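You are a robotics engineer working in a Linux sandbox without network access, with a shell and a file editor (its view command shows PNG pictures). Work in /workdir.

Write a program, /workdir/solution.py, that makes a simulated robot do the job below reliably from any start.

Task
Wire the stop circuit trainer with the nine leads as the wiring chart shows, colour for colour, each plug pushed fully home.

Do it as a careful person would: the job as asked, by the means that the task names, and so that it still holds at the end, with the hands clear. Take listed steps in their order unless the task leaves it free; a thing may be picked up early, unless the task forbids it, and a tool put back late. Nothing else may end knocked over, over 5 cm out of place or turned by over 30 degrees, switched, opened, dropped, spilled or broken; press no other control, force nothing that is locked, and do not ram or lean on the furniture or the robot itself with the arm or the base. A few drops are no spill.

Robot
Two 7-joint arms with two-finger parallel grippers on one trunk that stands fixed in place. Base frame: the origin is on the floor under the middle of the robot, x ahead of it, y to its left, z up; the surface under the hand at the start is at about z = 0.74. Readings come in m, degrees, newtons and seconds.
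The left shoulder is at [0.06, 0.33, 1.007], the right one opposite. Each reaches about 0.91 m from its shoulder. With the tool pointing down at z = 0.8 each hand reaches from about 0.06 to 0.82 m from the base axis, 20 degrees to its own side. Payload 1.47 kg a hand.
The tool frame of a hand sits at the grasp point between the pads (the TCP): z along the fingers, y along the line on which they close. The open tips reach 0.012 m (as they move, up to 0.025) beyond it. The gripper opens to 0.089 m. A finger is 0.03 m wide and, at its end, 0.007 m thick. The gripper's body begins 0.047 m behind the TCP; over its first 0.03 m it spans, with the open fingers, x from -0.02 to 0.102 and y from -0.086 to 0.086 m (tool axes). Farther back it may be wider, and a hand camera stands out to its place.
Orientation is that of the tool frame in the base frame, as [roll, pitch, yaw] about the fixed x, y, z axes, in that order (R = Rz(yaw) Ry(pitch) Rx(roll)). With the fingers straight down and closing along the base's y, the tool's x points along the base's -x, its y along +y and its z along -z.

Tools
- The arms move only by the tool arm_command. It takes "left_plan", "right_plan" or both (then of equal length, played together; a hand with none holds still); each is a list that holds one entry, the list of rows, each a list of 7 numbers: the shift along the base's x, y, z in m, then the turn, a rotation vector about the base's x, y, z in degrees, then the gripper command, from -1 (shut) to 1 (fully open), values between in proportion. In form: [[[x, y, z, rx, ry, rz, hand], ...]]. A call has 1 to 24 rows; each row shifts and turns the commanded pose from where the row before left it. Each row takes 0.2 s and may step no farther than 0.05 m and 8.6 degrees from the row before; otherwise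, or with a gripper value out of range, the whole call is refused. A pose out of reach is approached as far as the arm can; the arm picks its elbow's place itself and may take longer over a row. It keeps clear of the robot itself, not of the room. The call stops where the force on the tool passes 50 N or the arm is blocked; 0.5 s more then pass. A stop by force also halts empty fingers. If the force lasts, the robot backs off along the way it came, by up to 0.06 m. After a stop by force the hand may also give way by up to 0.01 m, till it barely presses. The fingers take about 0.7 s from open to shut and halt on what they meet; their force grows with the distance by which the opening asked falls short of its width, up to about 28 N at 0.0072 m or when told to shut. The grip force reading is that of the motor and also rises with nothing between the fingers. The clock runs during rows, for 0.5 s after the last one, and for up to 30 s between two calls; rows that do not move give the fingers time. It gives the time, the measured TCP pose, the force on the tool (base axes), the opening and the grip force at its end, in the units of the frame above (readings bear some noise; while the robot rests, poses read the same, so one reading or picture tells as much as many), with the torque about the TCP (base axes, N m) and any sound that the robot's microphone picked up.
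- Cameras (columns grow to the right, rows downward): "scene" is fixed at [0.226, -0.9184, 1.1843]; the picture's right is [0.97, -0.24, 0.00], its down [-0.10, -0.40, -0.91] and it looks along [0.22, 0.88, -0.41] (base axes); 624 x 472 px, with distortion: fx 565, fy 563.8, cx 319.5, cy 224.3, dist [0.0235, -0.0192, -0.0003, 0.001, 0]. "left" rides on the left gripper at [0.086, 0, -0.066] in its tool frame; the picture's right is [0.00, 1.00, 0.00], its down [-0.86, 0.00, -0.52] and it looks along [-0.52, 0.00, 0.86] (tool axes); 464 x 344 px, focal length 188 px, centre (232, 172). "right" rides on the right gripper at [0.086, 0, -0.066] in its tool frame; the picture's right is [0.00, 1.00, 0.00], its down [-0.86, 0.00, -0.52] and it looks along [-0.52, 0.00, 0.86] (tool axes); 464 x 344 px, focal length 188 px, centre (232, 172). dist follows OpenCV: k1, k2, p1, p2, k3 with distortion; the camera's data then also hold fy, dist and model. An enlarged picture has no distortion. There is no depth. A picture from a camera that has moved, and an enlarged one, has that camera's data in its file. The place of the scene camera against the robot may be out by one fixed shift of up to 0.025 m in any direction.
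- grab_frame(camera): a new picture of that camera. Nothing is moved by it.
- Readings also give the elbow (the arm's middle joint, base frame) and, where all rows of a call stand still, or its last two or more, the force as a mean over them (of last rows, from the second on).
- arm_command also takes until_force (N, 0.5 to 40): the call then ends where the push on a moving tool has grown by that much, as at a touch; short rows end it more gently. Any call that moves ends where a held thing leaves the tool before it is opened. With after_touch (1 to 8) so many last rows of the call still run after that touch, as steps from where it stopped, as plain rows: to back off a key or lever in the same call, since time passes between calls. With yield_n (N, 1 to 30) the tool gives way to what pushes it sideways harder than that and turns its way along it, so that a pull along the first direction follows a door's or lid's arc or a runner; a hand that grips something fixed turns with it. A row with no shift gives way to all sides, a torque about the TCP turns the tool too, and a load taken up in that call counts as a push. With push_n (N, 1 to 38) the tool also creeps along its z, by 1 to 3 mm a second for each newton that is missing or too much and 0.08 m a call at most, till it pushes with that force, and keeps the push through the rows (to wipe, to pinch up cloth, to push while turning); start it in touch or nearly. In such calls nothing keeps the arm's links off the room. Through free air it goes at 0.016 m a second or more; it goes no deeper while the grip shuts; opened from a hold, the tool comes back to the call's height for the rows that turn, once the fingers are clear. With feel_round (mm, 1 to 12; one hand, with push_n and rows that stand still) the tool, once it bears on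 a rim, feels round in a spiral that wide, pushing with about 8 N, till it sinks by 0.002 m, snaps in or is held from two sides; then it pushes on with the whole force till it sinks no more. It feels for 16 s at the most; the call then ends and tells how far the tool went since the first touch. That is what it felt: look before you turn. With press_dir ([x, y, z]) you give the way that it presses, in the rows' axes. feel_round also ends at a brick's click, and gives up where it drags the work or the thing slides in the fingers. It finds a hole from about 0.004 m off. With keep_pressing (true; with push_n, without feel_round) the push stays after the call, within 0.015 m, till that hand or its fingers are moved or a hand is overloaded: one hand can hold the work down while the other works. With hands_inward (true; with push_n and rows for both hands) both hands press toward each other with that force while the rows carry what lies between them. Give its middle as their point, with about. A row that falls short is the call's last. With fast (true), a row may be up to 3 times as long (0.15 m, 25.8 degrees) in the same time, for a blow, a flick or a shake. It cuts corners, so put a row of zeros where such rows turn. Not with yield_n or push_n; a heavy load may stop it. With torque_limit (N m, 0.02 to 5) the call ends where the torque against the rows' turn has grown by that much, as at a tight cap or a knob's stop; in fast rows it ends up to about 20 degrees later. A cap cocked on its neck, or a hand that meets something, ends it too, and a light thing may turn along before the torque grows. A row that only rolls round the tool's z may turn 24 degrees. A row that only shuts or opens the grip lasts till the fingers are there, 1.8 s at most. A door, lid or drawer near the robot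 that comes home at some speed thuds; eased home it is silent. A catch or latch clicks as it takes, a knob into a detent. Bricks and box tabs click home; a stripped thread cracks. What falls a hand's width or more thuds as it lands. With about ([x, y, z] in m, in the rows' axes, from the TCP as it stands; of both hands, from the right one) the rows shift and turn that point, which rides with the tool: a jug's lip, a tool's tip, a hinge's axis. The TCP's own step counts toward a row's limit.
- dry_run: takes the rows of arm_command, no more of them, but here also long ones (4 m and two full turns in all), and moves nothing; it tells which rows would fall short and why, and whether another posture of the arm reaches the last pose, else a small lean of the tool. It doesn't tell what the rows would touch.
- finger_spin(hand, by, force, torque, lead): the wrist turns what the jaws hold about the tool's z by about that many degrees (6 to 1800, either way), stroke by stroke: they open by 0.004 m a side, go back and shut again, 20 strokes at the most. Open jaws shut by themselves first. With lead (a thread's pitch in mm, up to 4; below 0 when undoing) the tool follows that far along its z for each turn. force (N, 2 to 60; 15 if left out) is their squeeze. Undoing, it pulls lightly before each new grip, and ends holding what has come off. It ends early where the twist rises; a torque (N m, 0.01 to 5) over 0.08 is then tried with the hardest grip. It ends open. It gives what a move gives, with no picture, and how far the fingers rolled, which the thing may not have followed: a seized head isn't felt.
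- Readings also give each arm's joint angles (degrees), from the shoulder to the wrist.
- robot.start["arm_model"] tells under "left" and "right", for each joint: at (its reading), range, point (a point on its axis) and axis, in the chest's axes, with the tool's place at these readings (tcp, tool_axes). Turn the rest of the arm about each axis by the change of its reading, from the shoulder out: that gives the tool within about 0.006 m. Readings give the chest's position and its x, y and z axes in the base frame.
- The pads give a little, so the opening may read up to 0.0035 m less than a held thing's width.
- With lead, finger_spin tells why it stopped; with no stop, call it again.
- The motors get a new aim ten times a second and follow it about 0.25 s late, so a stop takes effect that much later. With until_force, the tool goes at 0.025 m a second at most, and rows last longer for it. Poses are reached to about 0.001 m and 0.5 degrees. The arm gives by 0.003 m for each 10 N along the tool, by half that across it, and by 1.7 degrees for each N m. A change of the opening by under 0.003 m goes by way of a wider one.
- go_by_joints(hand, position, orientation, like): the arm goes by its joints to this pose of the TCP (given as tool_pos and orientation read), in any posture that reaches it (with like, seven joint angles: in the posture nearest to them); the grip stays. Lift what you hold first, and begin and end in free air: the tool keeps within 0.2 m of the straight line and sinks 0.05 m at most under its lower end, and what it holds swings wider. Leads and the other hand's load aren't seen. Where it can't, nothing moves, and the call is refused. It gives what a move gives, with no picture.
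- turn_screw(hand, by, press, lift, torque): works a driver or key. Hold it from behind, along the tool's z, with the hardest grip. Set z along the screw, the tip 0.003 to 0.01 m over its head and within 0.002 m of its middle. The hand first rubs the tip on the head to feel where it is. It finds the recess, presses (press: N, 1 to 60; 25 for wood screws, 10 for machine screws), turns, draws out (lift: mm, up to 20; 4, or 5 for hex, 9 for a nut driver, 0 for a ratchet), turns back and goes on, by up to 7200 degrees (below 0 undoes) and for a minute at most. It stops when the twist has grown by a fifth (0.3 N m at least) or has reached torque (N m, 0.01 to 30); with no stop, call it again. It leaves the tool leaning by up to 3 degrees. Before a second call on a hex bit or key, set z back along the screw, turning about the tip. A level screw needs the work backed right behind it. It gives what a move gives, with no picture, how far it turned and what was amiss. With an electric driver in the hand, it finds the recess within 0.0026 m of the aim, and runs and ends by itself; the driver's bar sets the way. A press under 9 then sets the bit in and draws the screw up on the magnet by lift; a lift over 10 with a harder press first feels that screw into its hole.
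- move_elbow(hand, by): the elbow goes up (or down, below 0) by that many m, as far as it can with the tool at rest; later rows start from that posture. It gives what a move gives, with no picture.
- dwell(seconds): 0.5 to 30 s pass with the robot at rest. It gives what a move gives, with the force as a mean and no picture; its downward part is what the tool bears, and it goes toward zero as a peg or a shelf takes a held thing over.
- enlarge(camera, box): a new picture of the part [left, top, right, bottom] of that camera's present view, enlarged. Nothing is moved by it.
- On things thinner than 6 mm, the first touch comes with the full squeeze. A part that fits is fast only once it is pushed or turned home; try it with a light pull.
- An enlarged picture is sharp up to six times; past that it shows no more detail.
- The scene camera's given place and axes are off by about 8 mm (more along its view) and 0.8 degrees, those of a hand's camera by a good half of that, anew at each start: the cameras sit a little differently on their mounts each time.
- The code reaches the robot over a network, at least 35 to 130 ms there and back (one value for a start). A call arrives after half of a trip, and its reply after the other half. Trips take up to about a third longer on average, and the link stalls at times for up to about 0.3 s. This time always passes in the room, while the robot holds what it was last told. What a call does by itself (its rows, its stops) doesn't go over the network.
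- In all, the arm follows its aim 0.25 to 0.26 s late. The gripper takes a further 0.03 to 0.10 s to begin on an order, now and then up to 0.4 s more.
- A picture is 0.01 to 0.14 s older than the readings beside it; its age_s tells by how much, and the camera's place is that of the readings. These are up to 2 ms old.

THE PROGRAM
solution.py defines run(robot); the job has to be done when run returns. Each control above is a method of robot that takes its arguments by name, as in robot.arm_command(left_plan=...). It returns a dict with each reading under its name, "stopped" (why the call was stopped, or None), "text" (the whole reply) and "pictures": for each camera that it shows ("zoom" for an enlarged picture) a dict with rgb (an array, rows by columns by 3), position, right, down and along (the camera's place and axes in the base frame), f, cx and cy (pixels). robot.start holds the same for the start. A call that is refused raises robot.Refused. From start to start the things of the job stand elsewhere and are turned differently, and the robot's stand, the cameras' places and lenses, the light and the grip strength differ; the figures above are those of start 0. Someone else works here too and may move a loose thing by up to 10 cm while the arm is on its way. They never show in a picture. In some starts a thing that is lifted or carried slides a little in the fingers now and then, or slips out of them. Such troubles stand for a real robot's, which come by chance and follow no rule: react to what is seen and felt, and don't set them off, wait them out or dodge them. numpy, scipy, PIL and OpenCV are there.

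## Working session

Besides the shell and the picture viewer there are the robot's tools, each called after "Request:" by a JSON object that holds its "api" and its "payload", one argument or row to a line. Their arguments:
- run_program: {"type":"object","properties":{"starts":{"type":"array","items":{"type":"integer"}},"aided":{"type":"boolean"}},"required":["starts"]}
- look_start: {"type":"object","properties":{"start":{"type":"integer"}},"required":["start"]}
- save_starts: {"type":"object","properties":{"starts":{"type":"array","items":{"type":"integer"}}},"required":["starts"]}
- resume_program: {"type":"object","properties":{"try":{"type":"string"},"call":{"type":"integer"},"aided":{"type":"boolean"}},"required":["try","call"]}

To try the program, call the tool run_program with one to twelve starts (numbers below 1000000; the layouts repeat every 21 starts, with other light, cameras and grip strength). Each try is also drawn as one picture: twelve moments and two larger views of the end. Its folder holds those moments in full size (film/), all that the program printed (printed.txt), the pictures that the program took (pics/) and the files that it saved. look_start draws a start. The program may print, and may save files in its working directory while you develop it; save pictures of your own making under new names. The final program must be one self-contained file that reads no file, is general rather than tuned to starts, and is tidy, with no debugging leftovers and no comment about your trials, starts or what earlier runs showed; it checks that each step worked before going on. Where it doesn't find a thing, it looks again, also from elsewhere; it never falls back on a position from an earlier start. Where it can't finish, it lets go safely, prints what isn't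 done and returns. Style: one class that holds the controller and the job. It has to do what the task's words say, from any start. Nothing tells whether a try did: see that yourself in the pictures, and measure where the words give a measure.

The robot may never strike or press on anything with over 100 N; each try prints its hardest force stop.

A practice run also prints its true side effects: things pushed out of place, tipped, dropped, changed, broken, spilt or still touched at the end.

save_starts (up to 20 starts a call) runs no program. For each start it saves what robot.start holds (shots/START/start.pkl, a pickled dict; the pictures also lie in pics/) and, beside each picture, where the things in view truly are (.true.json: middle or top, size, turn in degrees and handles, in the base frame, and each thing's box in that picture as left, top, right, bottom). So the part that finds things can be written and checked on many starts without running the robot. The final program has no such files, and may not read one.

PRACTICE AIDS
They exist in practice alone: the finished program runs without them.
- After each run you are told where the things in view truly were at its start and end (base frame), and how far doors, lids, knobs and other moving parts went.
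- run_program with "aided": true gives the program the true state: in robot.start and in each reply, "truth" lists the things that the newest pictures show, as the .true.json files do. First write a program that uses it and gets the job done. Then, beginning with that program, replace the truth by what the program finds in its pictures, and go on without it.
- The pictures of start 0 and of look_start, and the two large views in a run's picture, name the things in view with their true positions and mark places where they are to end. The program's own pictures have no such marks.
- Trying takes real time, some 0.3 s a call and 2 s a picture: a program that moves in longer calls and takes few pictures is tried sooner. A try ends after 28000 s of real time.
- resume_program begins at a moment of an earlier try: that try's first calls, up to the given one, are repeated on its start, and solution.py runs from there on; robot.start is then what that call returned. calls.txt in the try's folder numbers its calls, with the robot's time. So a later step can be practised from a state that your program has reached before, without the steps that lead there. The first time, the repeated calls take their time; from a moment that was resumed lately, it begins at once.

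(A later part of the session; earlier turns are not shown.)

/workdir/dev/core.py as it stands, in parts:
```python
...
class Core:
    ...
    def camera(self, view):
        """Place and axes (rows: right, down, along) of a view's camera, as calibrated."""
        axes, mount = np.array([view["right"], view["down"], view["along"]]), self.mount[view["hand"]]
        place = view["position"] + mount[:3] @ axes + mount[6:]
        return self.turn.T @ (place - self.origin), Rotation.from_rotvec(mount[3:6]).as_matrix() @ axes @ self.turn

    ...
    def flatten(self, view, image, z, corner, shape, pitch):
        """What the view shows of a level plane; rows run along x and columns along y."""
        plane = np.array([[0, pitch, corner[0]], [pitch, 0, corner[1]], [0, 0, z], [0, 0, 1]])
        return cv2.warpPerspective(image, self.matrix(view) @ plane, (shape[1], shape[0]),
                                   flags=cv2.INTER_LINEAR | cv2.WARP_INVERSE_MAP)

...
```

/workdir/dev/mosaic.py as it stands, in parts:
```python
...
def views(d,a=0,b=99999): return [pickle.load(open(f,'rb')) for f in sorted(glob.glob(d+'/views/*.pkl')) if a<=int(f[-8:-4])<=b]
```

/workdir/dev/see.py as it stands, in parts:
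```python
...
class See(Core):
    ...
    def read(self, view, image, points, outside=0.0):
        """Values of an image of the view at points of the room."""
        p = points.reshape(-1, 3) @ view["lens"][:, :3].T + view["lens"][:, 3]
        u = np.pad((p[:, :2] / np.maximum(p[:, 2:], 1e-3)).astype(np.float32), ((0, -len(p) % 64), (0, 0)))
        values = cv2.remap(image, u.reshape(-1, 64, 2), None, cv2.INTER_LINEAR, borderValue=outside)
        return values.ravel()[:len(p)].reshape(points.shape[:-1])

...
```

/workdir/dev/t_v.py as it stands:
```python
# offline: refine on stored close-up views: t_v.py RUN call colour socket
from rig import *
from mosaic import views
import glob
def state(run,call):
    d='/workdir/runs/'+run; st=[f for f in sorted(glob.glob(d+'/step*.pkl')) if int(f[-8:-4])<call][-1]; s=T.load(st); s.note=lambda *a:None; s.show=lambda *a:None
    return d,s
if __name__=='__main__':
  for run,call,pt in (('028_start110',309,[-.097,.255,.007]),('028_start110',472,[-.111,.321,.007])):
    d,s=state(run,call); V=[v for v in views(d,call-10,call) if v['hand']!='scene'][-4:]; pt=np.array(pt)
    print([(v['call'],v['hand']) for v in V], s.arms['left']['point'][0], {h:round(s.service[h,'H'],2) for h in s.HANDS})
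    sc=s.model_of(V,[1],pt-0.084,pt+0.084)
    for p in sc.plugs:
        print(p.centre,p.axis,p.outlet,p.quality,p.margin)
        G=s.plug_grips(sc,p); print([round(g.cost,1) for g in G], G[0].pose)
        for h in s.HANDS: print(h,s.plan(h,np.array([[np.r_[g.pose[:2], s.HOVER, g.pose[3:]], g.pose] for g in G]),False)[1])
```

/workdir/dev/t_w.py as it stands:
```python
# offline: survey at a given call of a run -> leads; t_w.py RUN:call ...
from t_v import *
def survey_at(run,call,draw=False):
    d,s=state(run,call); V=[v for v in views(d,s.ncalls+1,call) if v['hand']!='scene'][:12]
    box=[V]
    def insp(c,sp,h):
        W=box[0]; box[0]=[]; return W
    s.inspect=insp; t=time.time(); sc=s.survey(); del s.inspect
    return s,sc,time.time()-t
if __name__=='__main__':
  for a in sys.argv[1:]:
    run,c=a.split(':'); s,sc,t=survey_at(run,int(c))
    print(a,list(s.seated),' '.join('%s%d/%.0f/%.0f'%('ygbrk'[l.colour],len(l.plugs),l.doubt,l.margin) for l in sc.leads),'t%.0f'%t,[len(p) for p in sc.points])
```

```bash
cd /workdir; awk '{n=substr($0,2,4)+0} n>=374&&n<=400' runs/035_start320/log.txt | cut -c1-420; sed -n 385,400p runs/035_start320/calls.txt | cut -c1-200
```

```text
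[ 374  596.9    86] scene [368] (-118,257,6 q89 m74) (-119,251,17 q43 m97)
[ 374  596.9    87] refined <yellow plug F left [-118  257    6] c5.6+0.0> <yellow cable72 F right [-58 222  21] c2.3+0.0>
[ 384  619.4    87] descended [ 0.0004  0.0003  0.0004 -0.0506 -0.      0.1   ] [0.2998 0.5001 0.9   ] False
[ 385  620.4    87] closed 0.0123
[ 387  626.8    87] spot [-0.08  0.37  0.  ] 0.0123
[ 389  630.1    88] station 1 namespace(place=array([-0.15 , -0.035,  0.   ]), yaw=180, cost=np.float64(6.06744772602488))
[ 392  634.7    88]   cmd left 6 {'until_force': 4} [ -0.1707  -0.0347   0.0863 179.8232  51.       0.2   ] w 0.0123 F [ 0.5 -0.2 -0.3]  ["stopped in row 5 (left hand): the force on the tool changed by as much as was asked; the commanded pose now lies on the row's line, as far along as the tool got"]
[ 392  634.7    88] pivoted False [ 0.5001 -0.1998 -0.3   ] 0.0123
[ 394  636.8    88] put down 0.0123
[ 400  650.6    88] RESULT second F False
[ 400  650.6    88] ===== 1 ['B'] stalls 2 pops 0
385 620.4 s arm_command
386 622.1 s arm_command
387 626.8 s arm_command
388 629.1 s go_by_joints
389 630.1 s arm_command
390 632.2 s arm_command
391 633.1 s arm_command
392 634.7 s arm_command
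393 635.9 s arm_command
394 636.8 s arm_command
395 641.9 s arm_command
396 643.0 s arm_command
397 646.8 s arm_command
398 647.9 s arm_command
399 649.3 s arm_command
400 650.6 s arm_command
```

```bash
cd /workdir; grep -A14 ERROR runs/035_start315/log.txt | head -24 | cut -c1-200; grep -B12 ERROR runs/035_start315/log.txt | grep -E "partner|=====|spot|leads" | cut -c1-200
```

```text
[ 581  917.6   104] ERROR Traceback (most recent call last):
  File "/workdir/dev/rig.py", line 46, in next_step
    try: return super().next_step()
                ~~~~~~~~~~~~~~~~~^^
  File "/workdir/dev/job.py", line 940, in next_step
    self.finish_lead(self.overview(), self.tethers()[-1])
    ~~~~~~~~~~~~~~~~^^^^^^^^^^^^^^^^^^^^^^^^^^^^^^^^^^^^^
  File "/workdir/dev/job.py", line 826, in finish_lead
    grip = self.refine(guess, found[1], or_cable=self.stalls % 3 < 2)
  File "/workdir/dev/job.py", line 218, in refine
    scene = self.close_up(guess.hand, [guess.colour], guess.point)
  File "/workdir/dev/job.py", line 52, in close_up
    scene = self.model_of(self.inspect(point, span, hand), colours, point - 0.42 * span, point + 0.42 * span)
  File "/workdir/dev/job.py", line 57, in model_of
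    scene = self.carve(views, low, high)
--
[ 621  973.1   117] ERROR Traceback (most recent call last):
  File "/workdir/dev/rig.py", line 46, in next_step
    try: return super().next_step()
                ~~~~~~~~~~~~~~~~~^^
  File "/workdir/dev/job.py", line 940, in next_step
    self.finish_lead(self.overview(), self.tethers()[-1])
    ~~~~~~~~~~~~~~~~^^^^^^^^^^^^^^^^^^^^^^^^^^^^^^^^^^^^^
  File "/workdir/dev/job.py", line 826, in finish_lead
[ 581  917.6   104] ===== 3 ['R', 'N'] stalls 1 pops 0
[ 610  948.1   117] leads y2/8/32/b2.3 y2/17/23/b0.0 g1/71/4/b0.0 g2/17/22/b1.1 b2/14/26/b0.0 r2/7/30/b0.0 r2/15/29/b0.0 k1/70/5/b0.0
[ 621  973.1   117] ===== 3 ['R', 'N'] stalls 2 pops 0
[ 651 1004.5   137] leads y1/47/3/b2.8 y2/14/2/b1.4 g2/14/12/b1.3 g1/48/9/b2.3 b2/14/10/b0.0 r2/7/29/b0.0 r2/7/29/b0.0 k1/70/5/b0.0
```

```bash
cd /workdir; for r in runs/033_start2* runs/034_start3* runs/035_start3*; do echo $r $(grep -E "\] trainer" $r/log.txt | sed -E 's/.*trainer//; s/np.float(32|64)//g; s/array//' | cut -c1-50) $(grep -E "\] calibrated" $r/log.txt | tail -1 | sed -E 's/.*calibrated (\[[^]]*\]) ([0-9.]{4})[0-9]* (\[[^]]*\]).*/\1 \2/'); done; python - <<'EOF'
from PIL import Image
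import glob
fs=sorted(glob.glob('/workdir/runs/035_start320/pics/*'))[:8]; print(fs)
EOF
```

```text
runs/033_start200 ((0.39941448), ([0.428, 0.056]), (0.0)) [14, 10, 15, 14, 4, 14, 7, 5, 13, 17, 14, 14, 8, 14, 4, 5] 0.06
runs/033_start201 ((0.39824975), ([ 0.532, -0.048]), (0.0)) [16, 11, 15, 14, 4, 17, 8, 5, 13, 16, 14, 14, 8, 15, 4, 5] 0.13
runs/033_start202 ((0.39960754), ([ 0.432, -0.1 ]), (0.0)) [16, 10, 15, 13, 4, 16, 5, 14, 16, 14, 14, 8, 15, 4] 0.10
runs/033_start203 ((0.37245488), ([0.478, 0.1 ]), (0.0)) [17, 11, 17, 14, 5, 16, 8, 5, 14, 18, 14, 14, 8, 15, 4, 5] 0.10
runs/033_start204 ((0.39703), ([0.474, 0.004]), (0.0)) [17, 11, 15, 14, 4, 15, 8, 5, 13, 18, 14, 14, 8, 15, 4, 5] 0.09
runs/033_start205 ((0.39911118), ([ 0.482, -0.042]), (0.0)) [13, 10, 14, 14, 4, 16, 7, 5, 13, 15, 14, 14, 8, 15, 4, 5] 0.11
runs/033_start206 ((0.39899486), ([ 0.426, -0.048]), (0.0)) [16, 11, 15, 14, 4, 15, 8, 5, 13, 15, 14, 14, 8, 15, 4, 5] 0.12
runs/033_start207 ((0.3981559), ([ 0.528, -0.05 ]), (0.0)) [17, 11, 15, 14, 5, 14, 8, 5, 13, 15, 14, 14, 8, 15, 4, 5] 0.09
runs/033_start208 ((0.398644), ([0.526, 0.106]), (0.0)) [14, 11, 17, 14, 5, 16, 8, 5, 13, 17, 14, 14, 7, 14, 4, 5] 0.07
runs/033_start209 ((0.39795625), ([0.426, 0.004]), (0.0)) [17, 11, 16, 14, 5, 16, 8, 5, 13, 17, 14, 14, 8, 15, 4, 5] 0.12
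runs/034_start300 ((0.27271426), ([0.38 , 0.006]), (-0.021816615649 [16, 10, 16, 14, 5, 16, 8, 5, 13, 18, 14, 14, 8, 15, 5] 0.09
runs/034_start301 ((0.39352491), ([0.53, 0.11]), (0.0)) [13, 8, 13, 14, 4, 13, 7, 5, 13, 17, 14, 14, 7, 14, 4, 5] 0.11
runs/034_start302 ((0.39953956), ([ 0.482, -0.044]), (0.0)) [15, 10, 15, 14, 4, 15, 8, 5, 13, 16, 14, 14, 8, 16, 4, 5] 0.09
runs/034_start303 ((0.39965555), ([0.48 , 0.002]), (0.0)) [15, 11, 15, 14, 5, 13, 7, 5, 13, 17, 14, 14, 8, 14, 4, 5] 0.08
runs/035_start315 ((0.3977638), ([ 0.428, -0.094]), (0.0)) [16, 10, 15, 14, 4, 15, 5, 13, 16, 14, 14, 8, 15, 4] 0.07
runs/035_start316 ((0.39742064), ([0.574, 0.104]), (0.0)) [14, 11, 13, 14, 5, 15, 8, 5, 14, 18, 14, 14, 8, 16, 4, 5] 0.11
runs/035_start317 ((0.39880008), ([ 0.43 , -0.044]), (0.0)) [16, 11, 16, 14, 4, 16, 8, 5, 13, 15, 14, 14, 8, 16, 4, 5] 0.08
runs/035_start318 ((0.39883748), ([ 0.478, -0.04 ]), (0.0)) [15, 10, 15, 14, 4, 15, 8, 5, 14, 17, 14, 14, 8, 16, 4, 5] 0.09
runs/035_start319 ((0.39663133), ([0.38 , 0.096]), (0.0)) [16, 10, 14, 13, 14, 6, 5, 14, 17, 13, 15, 8, 14, 4, 5] 0.08
runs/035_start320 ((0.22353758), ([ 0.468, -0.094]), (0.0)) [6, 4, 8, 6, 4, 7, 8, 5, 7, 7, 6, 6, 8, 7, 4, 5] 0.10
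runs/035_start321 ((0.22619706), ([0.38 , 0.004]), (0.0218166156499 [16, 10, 15, 14, 4, 16, 7, 5, 14, 17, 14, 13, 8, 15, 5] 0.09
runs/035_start322 ((0.39831817), ([0.524, 0.102]), (0.0)) [14, 11, 12, 14, 4, 12, 7, 5, 13, 17, 14, 14, 8, 15, 4, 5] 0.11
runs/035_start323 ((0.3981551), ([ 0.48 , -0.048]), (0.0)) [16, 11, 15, 14, 5, 15, 8, 5, 13, 15, 14, 14, 8, 14, 4, 5] 0.05
runs/035_start324 ((0.39833114), ([0.478, 0.004]), (0.0)) [16, 11, 15, 14, 4, 17, 8, 5, 13, 17, 14, 14, 8, 15, 4, 5] 0.06
['/workdir/runs/035_start320/pics/000_left.json', '/workdir/runs/035_start320/pics/000_left.png', '/workdir/runs/035_start320/pics/000_right.json', '/workdir/runs/035_start320/pics/000_right.png', '/workdir/runs/035_start320/pics/000_scene.json', '/workdir/runs/035_start320/pics/000_scene.png', '/workdir/runs/035_start320/pics/006_zoom.json', '/workdir/runs/035_start320/pics/006_zoom.png']
```

Request:
{"api": "look_start", "payload": {
  "start": 320
}}

```text
time_s: 0.0
left_tool_pos: [0.4607, 0.0449, 1.0302]
left_orientation: [180.0, 0.0, -180.0]
left_wrist_force: [0.1, 0.4, -1.2]
left_ft_torque: [0.03, -0.01, -0.01]
left_grip_width: 0.0886
left_finger_force: 0.0
left_joint angles: [30.0, 2.5, 5.5, 103.6, -0.3, 73.9, -144.4]
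left_elbow: [0.1147, 0.2919, 1.2993]
right_tool_pos: [0.4536, -0.3851, 1.0254]
right_orientation: [180.0, 0.0, 180.0]
right_wrist_force: [-0.6, 0.1, 0.3]
right_ft_torque: [0.0, -0.01, -0.02]
right_grip_width: 0.089
right_finger_force: 0.1
right_joint angles: [-65.7, -25.4, 48.5, 122.7, 19.4, 75.6, 154.9]
right_elbow: [0.0567, -0.2284, 1.2859]
chest position: [0.0001, -0.0001, 1.007]
chest axes: [[1.0, 0.0, 0.0], [0.0, 1.0, 0.0], [0.0, 0.0, 1.0]]
pictures: runs/036_start320/pics/000_scene.png, runs/036_start320/pics/000_right.png, runs/036_start320/pics/000_left.png
```

```bash
cd /workdir/dev; cat > t_z.py <<'EOF'
from t_w import *
run='035_start319'; d='/workdir/runs/'+run
L=open(d+'/log.txt').read().split('\n')
c=[int(l[1:5]) for l in L if '] leads' in l][-1]
d,s=state(run,c); V=[v for v in views(d,s.ncalls+1,c) if v['hand']!='scene'][:12]
for v in V: print(v['call'],v['hand'],s.camera(v)[0].round(2))
print(s.frame)
ims=[v['rgb'][...,::-1] for v in V]; ims+=[ims[0]*0]*(12-len(ims))
cv2.imwrite('/workdir/pics/a.png',np.vstack([np.hstack(ims[i:i+3]) for i in (0,3,6)]))
EOF
python t_z.py; ls /workdir/runs/035_start319/film/
```

```text
2126 left [0.05 0.13 0.32]
2129 left [0.01 0.28 0.32]
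2132 left [0.05 0.41 0.32]
2135 left [0.19 0.27 0.32]
2138 left [ 0.19 -0.03  0.32]
2140 left [ 0.05 -0.17  0.32]
2143 left [-0.08 -0.03  0.32]
2146 left [0.05 0.11 0.32]
2151 right [ 0.2  -0.33  0.33]
2153 right [ 0.06 -0.47  0.33]
2156 right [ 0.01 -0.31  0.33]
2158 right [ 0.05 -0.19  0.33]
[ 0.3801  0.1048  0.7406 -0.    ]
00_0s.png
01_69s.png
02_154s.png
03_340s.png
04_668s.png
05_935s.png
06_1290s.png
07_1765s.png
08_2409s.png
09_2816s.png
10_3292s.png
11_3762s.png
```

View /workdir/pics/a.png

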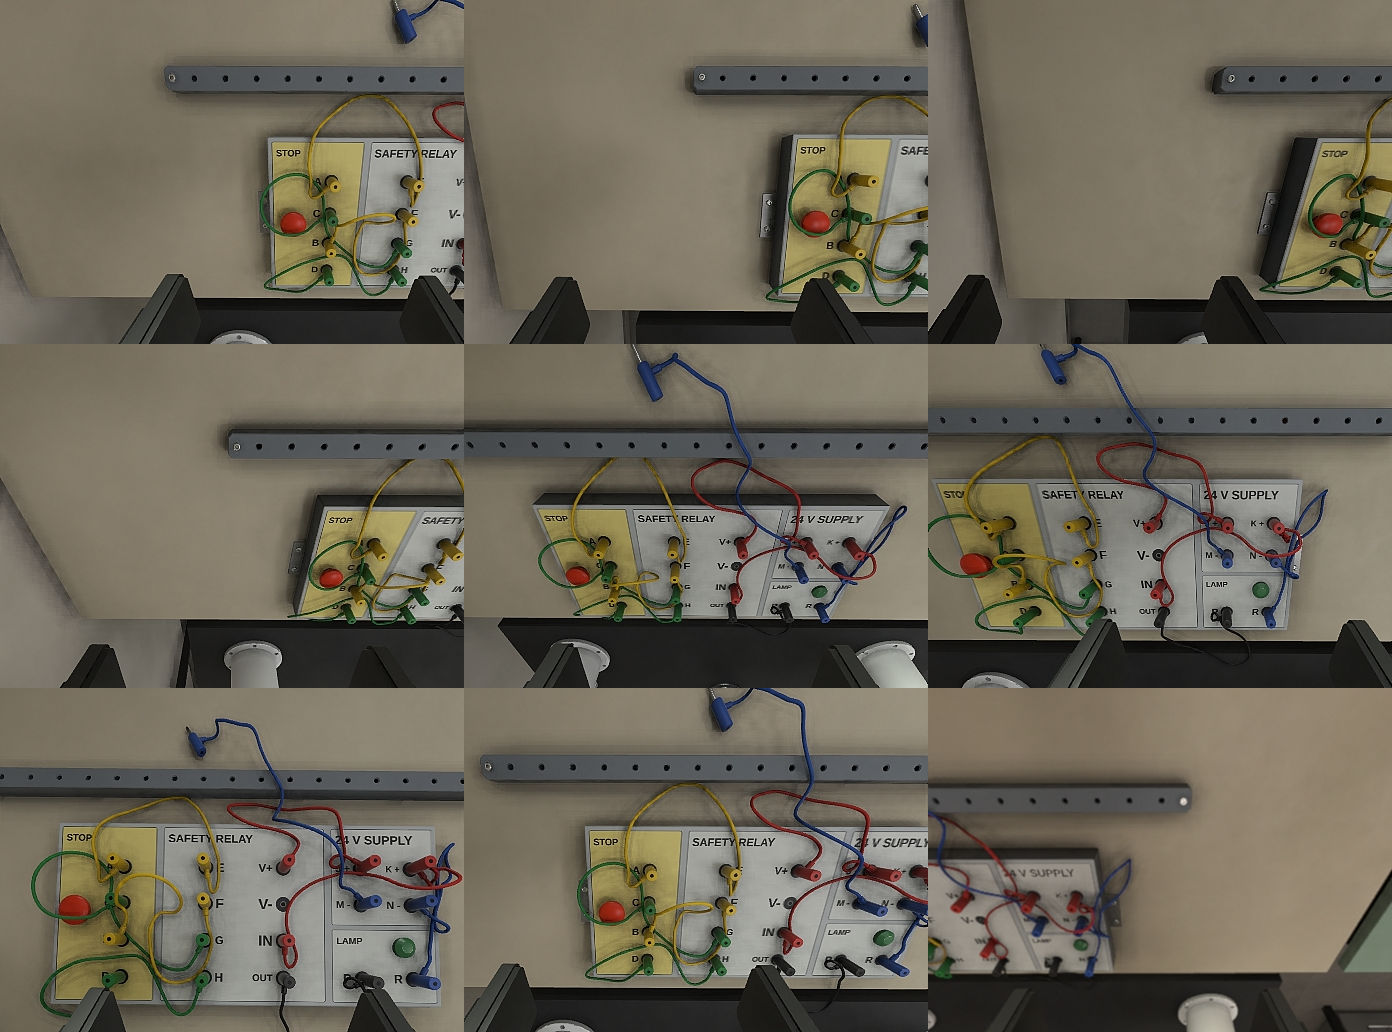

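```bash
cd /workdir/dev; cat > t_z.py <<'EOF'
from t_w import *
ims=[]
for run,pick in (('035_start319',(4,5)),('035_start315',(5,7)),('035_start316',(5,7))):
    d='/workdir/runs/'+run
    L=open(d+'/log.txt').read().split('\n')
    c=[int(l[1:5]) for l in L if '] leads' in l][-1]
    d,s=state(run,c); V=[v for v in views(d,s.ncalls+1,c) if v['hand']!='scene'][:12]
    V=sorted(V,key=lambda v:-s.camera(v)[0][0]+abs(s.camera(v)[0][1]+s.frame[1])*0.3)[:2]
    for v in V:
        im=s.flatten(v,v['rgb'],0.722-s.frame[2],(0.0-s.frame[0],-0.55-s.frame[1]),(230,1100),0.001)
        im=np.ascontiguousarray((255*(im/255.)**0.5).astype(np.uint8)[...,::-1])
        for x in range(0,230,50): cv2.line(im,(0,x),(1100,x),(0,255,255),1) if x in(100,200) else cv2.line(im,(0,x),(30,x),(0,255,255),1)
        for y in range(50,1100,100): cv2.line(im,(y,0),(y,12),(0,0,255),2)
        ims.append(im[::-1,::-1])
cv2.imwrite('/workdir/pics/a.png',np.vstack(ims[:5]))
EOF
python t_z.py
```

```text
(no output)
```

View /workdir/pics/a.png

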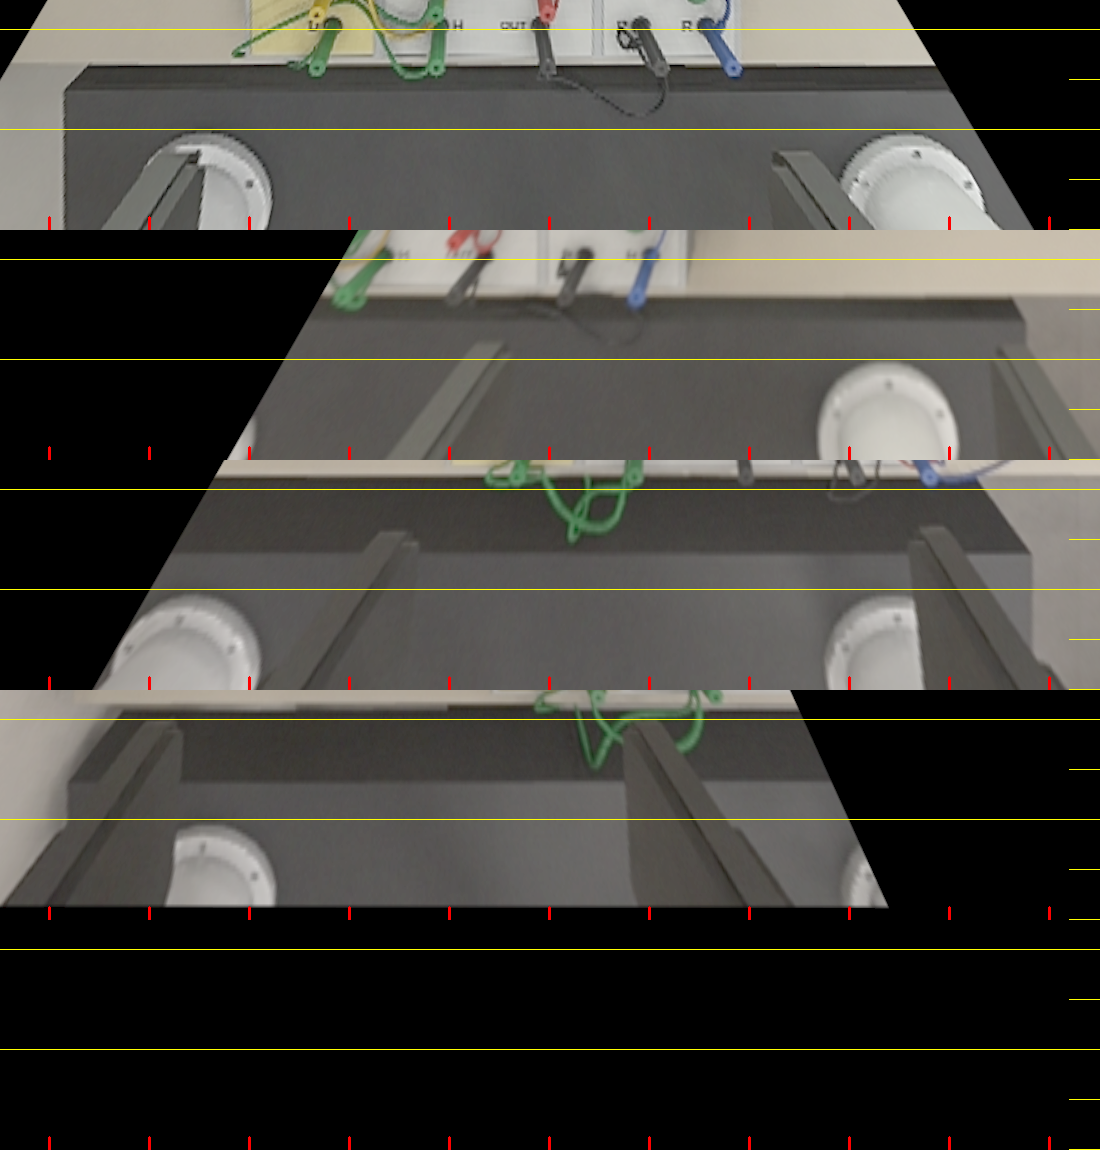

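```bash
cd /workdir; cat > dev/stats.sh <<'EOF'
#!/bin/bash
for r in /workdir/runs/$1_start*; do l=$r/log.txt
echo "$(basename $r) maxstall $(grep -oE 'stalls [0-9]+' $l | awk '{if($2>m)m=$2} END{print m+0}') steps $(grep -c ===== $l) layout $(grep -c 'RESULT cable' $l) shift $(grep -c SHIFT $l) reseat $(grep -c RESEAT $l) unpinch $(grep -c UNPINCH $l) looks $(grep -c LOOKS $l) putdown $(grep -c 'put down' $l) left $(grep -c 'left the tool' $l) nottaken $(grep -c 'not taken' $l) pivF $(grep -c 'pivoted False' $l) noswing $(grep -c 'no swing' $l) unreach $(grep -c unreachable $l) wall $(grep -c 'WALL \[' $l) refused $(grep -c refused $l) pop $(grep -c 'heard:.*pop' $l) thud $(grep -c thud $l) sweep $(grep -c '] sweep' $l)"; done
EOF
chmod +x dev/stats.sh; dev/stats.sh 035; grep -hE "limit|passed|blocked|heard" runs/035_start*/log.txt | grep -vE "heard: (snap|pop)'" | cut -c1-330 | head -30
```

```text
035_start315 maxstall 4 steps 41 layout 4 shift 4 reseat 1 unpinch 2 looks 0 putdown 1 left 1 nottaken 0 pivF 1 noswing 0 unreach 0 wall 0 refused 7 pop 3 thud 2 sweep 0
035_start316 maxstall 10 steps 36 layout 7 shift 0 reseat 3 unpinch 5 looks 0 putdown 1 left 0 nottaken 0 pivF 0 noswing 0 unreach 0 wall 0 refused 0 pop 1 thud 1 sweep 5
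035_start317 maxstall 8 steps 46 layout 5 shift 0 reseat 3 unpinch 7 looks 0 putdown 2 left 1 nottaken 0 pivF 0 noswing 0 unreach 0 wall 0 refused 1 pop 3 thud 2 sweep 5
035_start318 maxstall 5 steps 30 layout 3 shift 1 reseat 1 unpinch 4 looks 0 putdown 1 left 0 nottaken 0 pivF 0 noswing 0 unreach 0 wall 0 refused 0 pop 1 thud 0 sweep 3
035_start319 maxstall 4 steps 30 layout 4 shift 2 reseat 1 unpinch 3 looks 0 putdown 0 left 0 nottaken 0 pivF 0 noswing 0 unreach 0 wall 0 refused 0 pop 1 thud 2 sweep 2
035_start320 maxstall 19 steps 23 layout 1 shift 4 reseat 2 unpinch 0 looks 0 putdown 12 left 2 nottaken 2 pivF 10 noswing 0 unreach 0 wall 0 refused 1 pop 2 thud 0 sweep 2
035_start321 maxstall 3 steps 31 layout 7 shift 2 reseat 1 unpinch 0 looks 0 putdown 1 left 0 nottaken 0 pivF 0 noswing 0 unreach 0 wall 0 refused 0 pop 1 thud 1 sweep 0
035_start322 maxstall 3 steps 30 layout 3 shift 2 reseat 1 unpinch 3 looks 1 putdown 0 left 0 nottaken 0 pivF 0 noswing 0 unreach 0 wall 0 refused 0 pop 0 thud 0 sweep 0
035_start323 maxstall 3 steps 34 layout 5 shift 3 reseat 3 unpinch 3 looks 0 putdown 0 left 0 nottaken 0 pivF 0 noswing 0 unreach 0 wall 0 refused 0 pop 3 thud 1 sweep 3
035_start324 maxstall 4 steps 35 layout 5 shift 2 reseat 2 unpinch 4 looks 0 putdown 1 left 0 nottaken 0 pivF 0 noswing 0 unreach 0 wall 0 refused 0 pop 2 thud 0 sweep 8
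[ 448  730.6    84]   cmd right 3  [-0.1284 -0.2649  0.1635 48.8034  0.6     0.    ] w 0.0886 F [-0.   0.2  1.2]  ['heard: pop, thud']
[1537 2432.8   261]   cmd right 11  [-0.1099  0.2493  0.5404 61.7034 29.9     0.    ] w 0.0021 F [-0.5  0.1 -0.4]  ['heard: thud']
[1397 2356.3   218]   cmd left 9  [-0.1088  0.2726  0.225   0.1019 34.9     0.2   ] w 0.0885 F [-1.   0.1 -0.7]  ['heard: thud']
[1059 1699.8   186]   jump right False [ 0.043 -0.102  0.211 20.887 -0.     0.   ] [ 14.  -2.  10. 123.   0.  60.   3.] ['heard: thud', 'stopped (right hand): the held thing left the tool; the commanded pose is now the measured one']
[2617 4153.2   363]   jump left True [ 0.01   0.325  0.317 -0.113  4.8   -0.1  ] [-22. -25.  25. 125.  11.  73.  -2.] ['heard: pop, pop']
[2885 4501.1   370]   cmd left 1  [ 0.0097  0.3254  0.3186 -0.1135  4.8     0.2   ] w 0.089 F [ 0.1 -0.1 -0.7]  ['heard: thud, thud']
[ 495  824.9    99]   cmd right 13 {'until_force': 28} [-0.0363 -0.2244  0.0922  8.4592  0.2    -0.1   ] w 0.0 F [-0.5 -0.1  3.6]  ['stopped in row 8 (right hand): the force on the tool passed its limit at 50 N (the readings are from after the stop); the commanded pose is now the measured one']
[ 137  228.8    26]   cmd left 24  [-0.0309  0.3708  0.5398 26.6012 30.      0.    ] w 0.0122 F [-0.4 -0.   0.3]  ['heard: thud']
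[1453 2404.7   222]   cmd right 13 {'until_force': 28} [ 0.0026 -0.2243  0.0926 33.4012 -0.1    -0.1   ] w 0.0 F [0.6 0.8 1.7]  ['stopped in row 9 (right hand): the force on the tool passed its limit at 50 N (the readings are from after the stop); the commanded pose is now the measured one']
[1687 2784.1   253]   cmd right 13  [ 0.1715 -0.5204  0.5404 -9.6988 30.3     0.3   ] w 0.0025 F [-0.1 -0.6 -0.1]  ['heard: thud, thud']
[1024 1718.0   198]   cmd left 10 {'until_force': 5} [ 0.0436  0.3871  0.5403 10.0972 30.1     0.1   ] w 0.0124 F [-0.6 -0.2 -0.2]  ['heard: thud']
[ 451  736.3    84]   cmd right 16  [ -0.0387  -0.4704   0.5397 -26.029   30.1      0.1   ] w 0.0122 F [ 0.4  0.2 -0.1]  ['heard: thud']
[2435 3897.3   341]   cmd right 13 {'until_force': 19} [-0.1159 -0.2241  0.0903 11.771   0.6     0.4   ] w 0.0 F [-0.3 -0.2  4.8]  ['stopped in row 7 (right hand): the force on the tool passed its limit at 50 N (the readings are from after the stop); the commanded pose is now the measured one']
```

```bash
cd /workdir; ls; ls dev; wc -l dev/core.py dev/see.py dev/job.py
```

```text
dev
mem.log
pics
runs
shots
solution.py
start0
__pycache__
core.py
dbg.py
ex.py
geo.py
job.py
kin.py
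last.sh
lg.sh
log.sh
mont.py
mosaic.py
old
rig.py
see.py
show.py
stats.sh
stub.sh
t_a.py
t_b.py
t_c.py
t_d.py
t_e.py
t_f.py
t_g.py
t_h.py
t_i.py
t_j.py
t_k.py
t_l.py
t_m.py
t_n.py
t_o.py
t_p.py
t_q.py
t_r.py
t_s.py
t_t.py
t_u.py
t_v.py
t_w.py
t_x.py
t_y.py
t_z.py
vis.py
   575 dev/core.py
   514 dev/see.py
   991 dev/job.py
  2080 total
```

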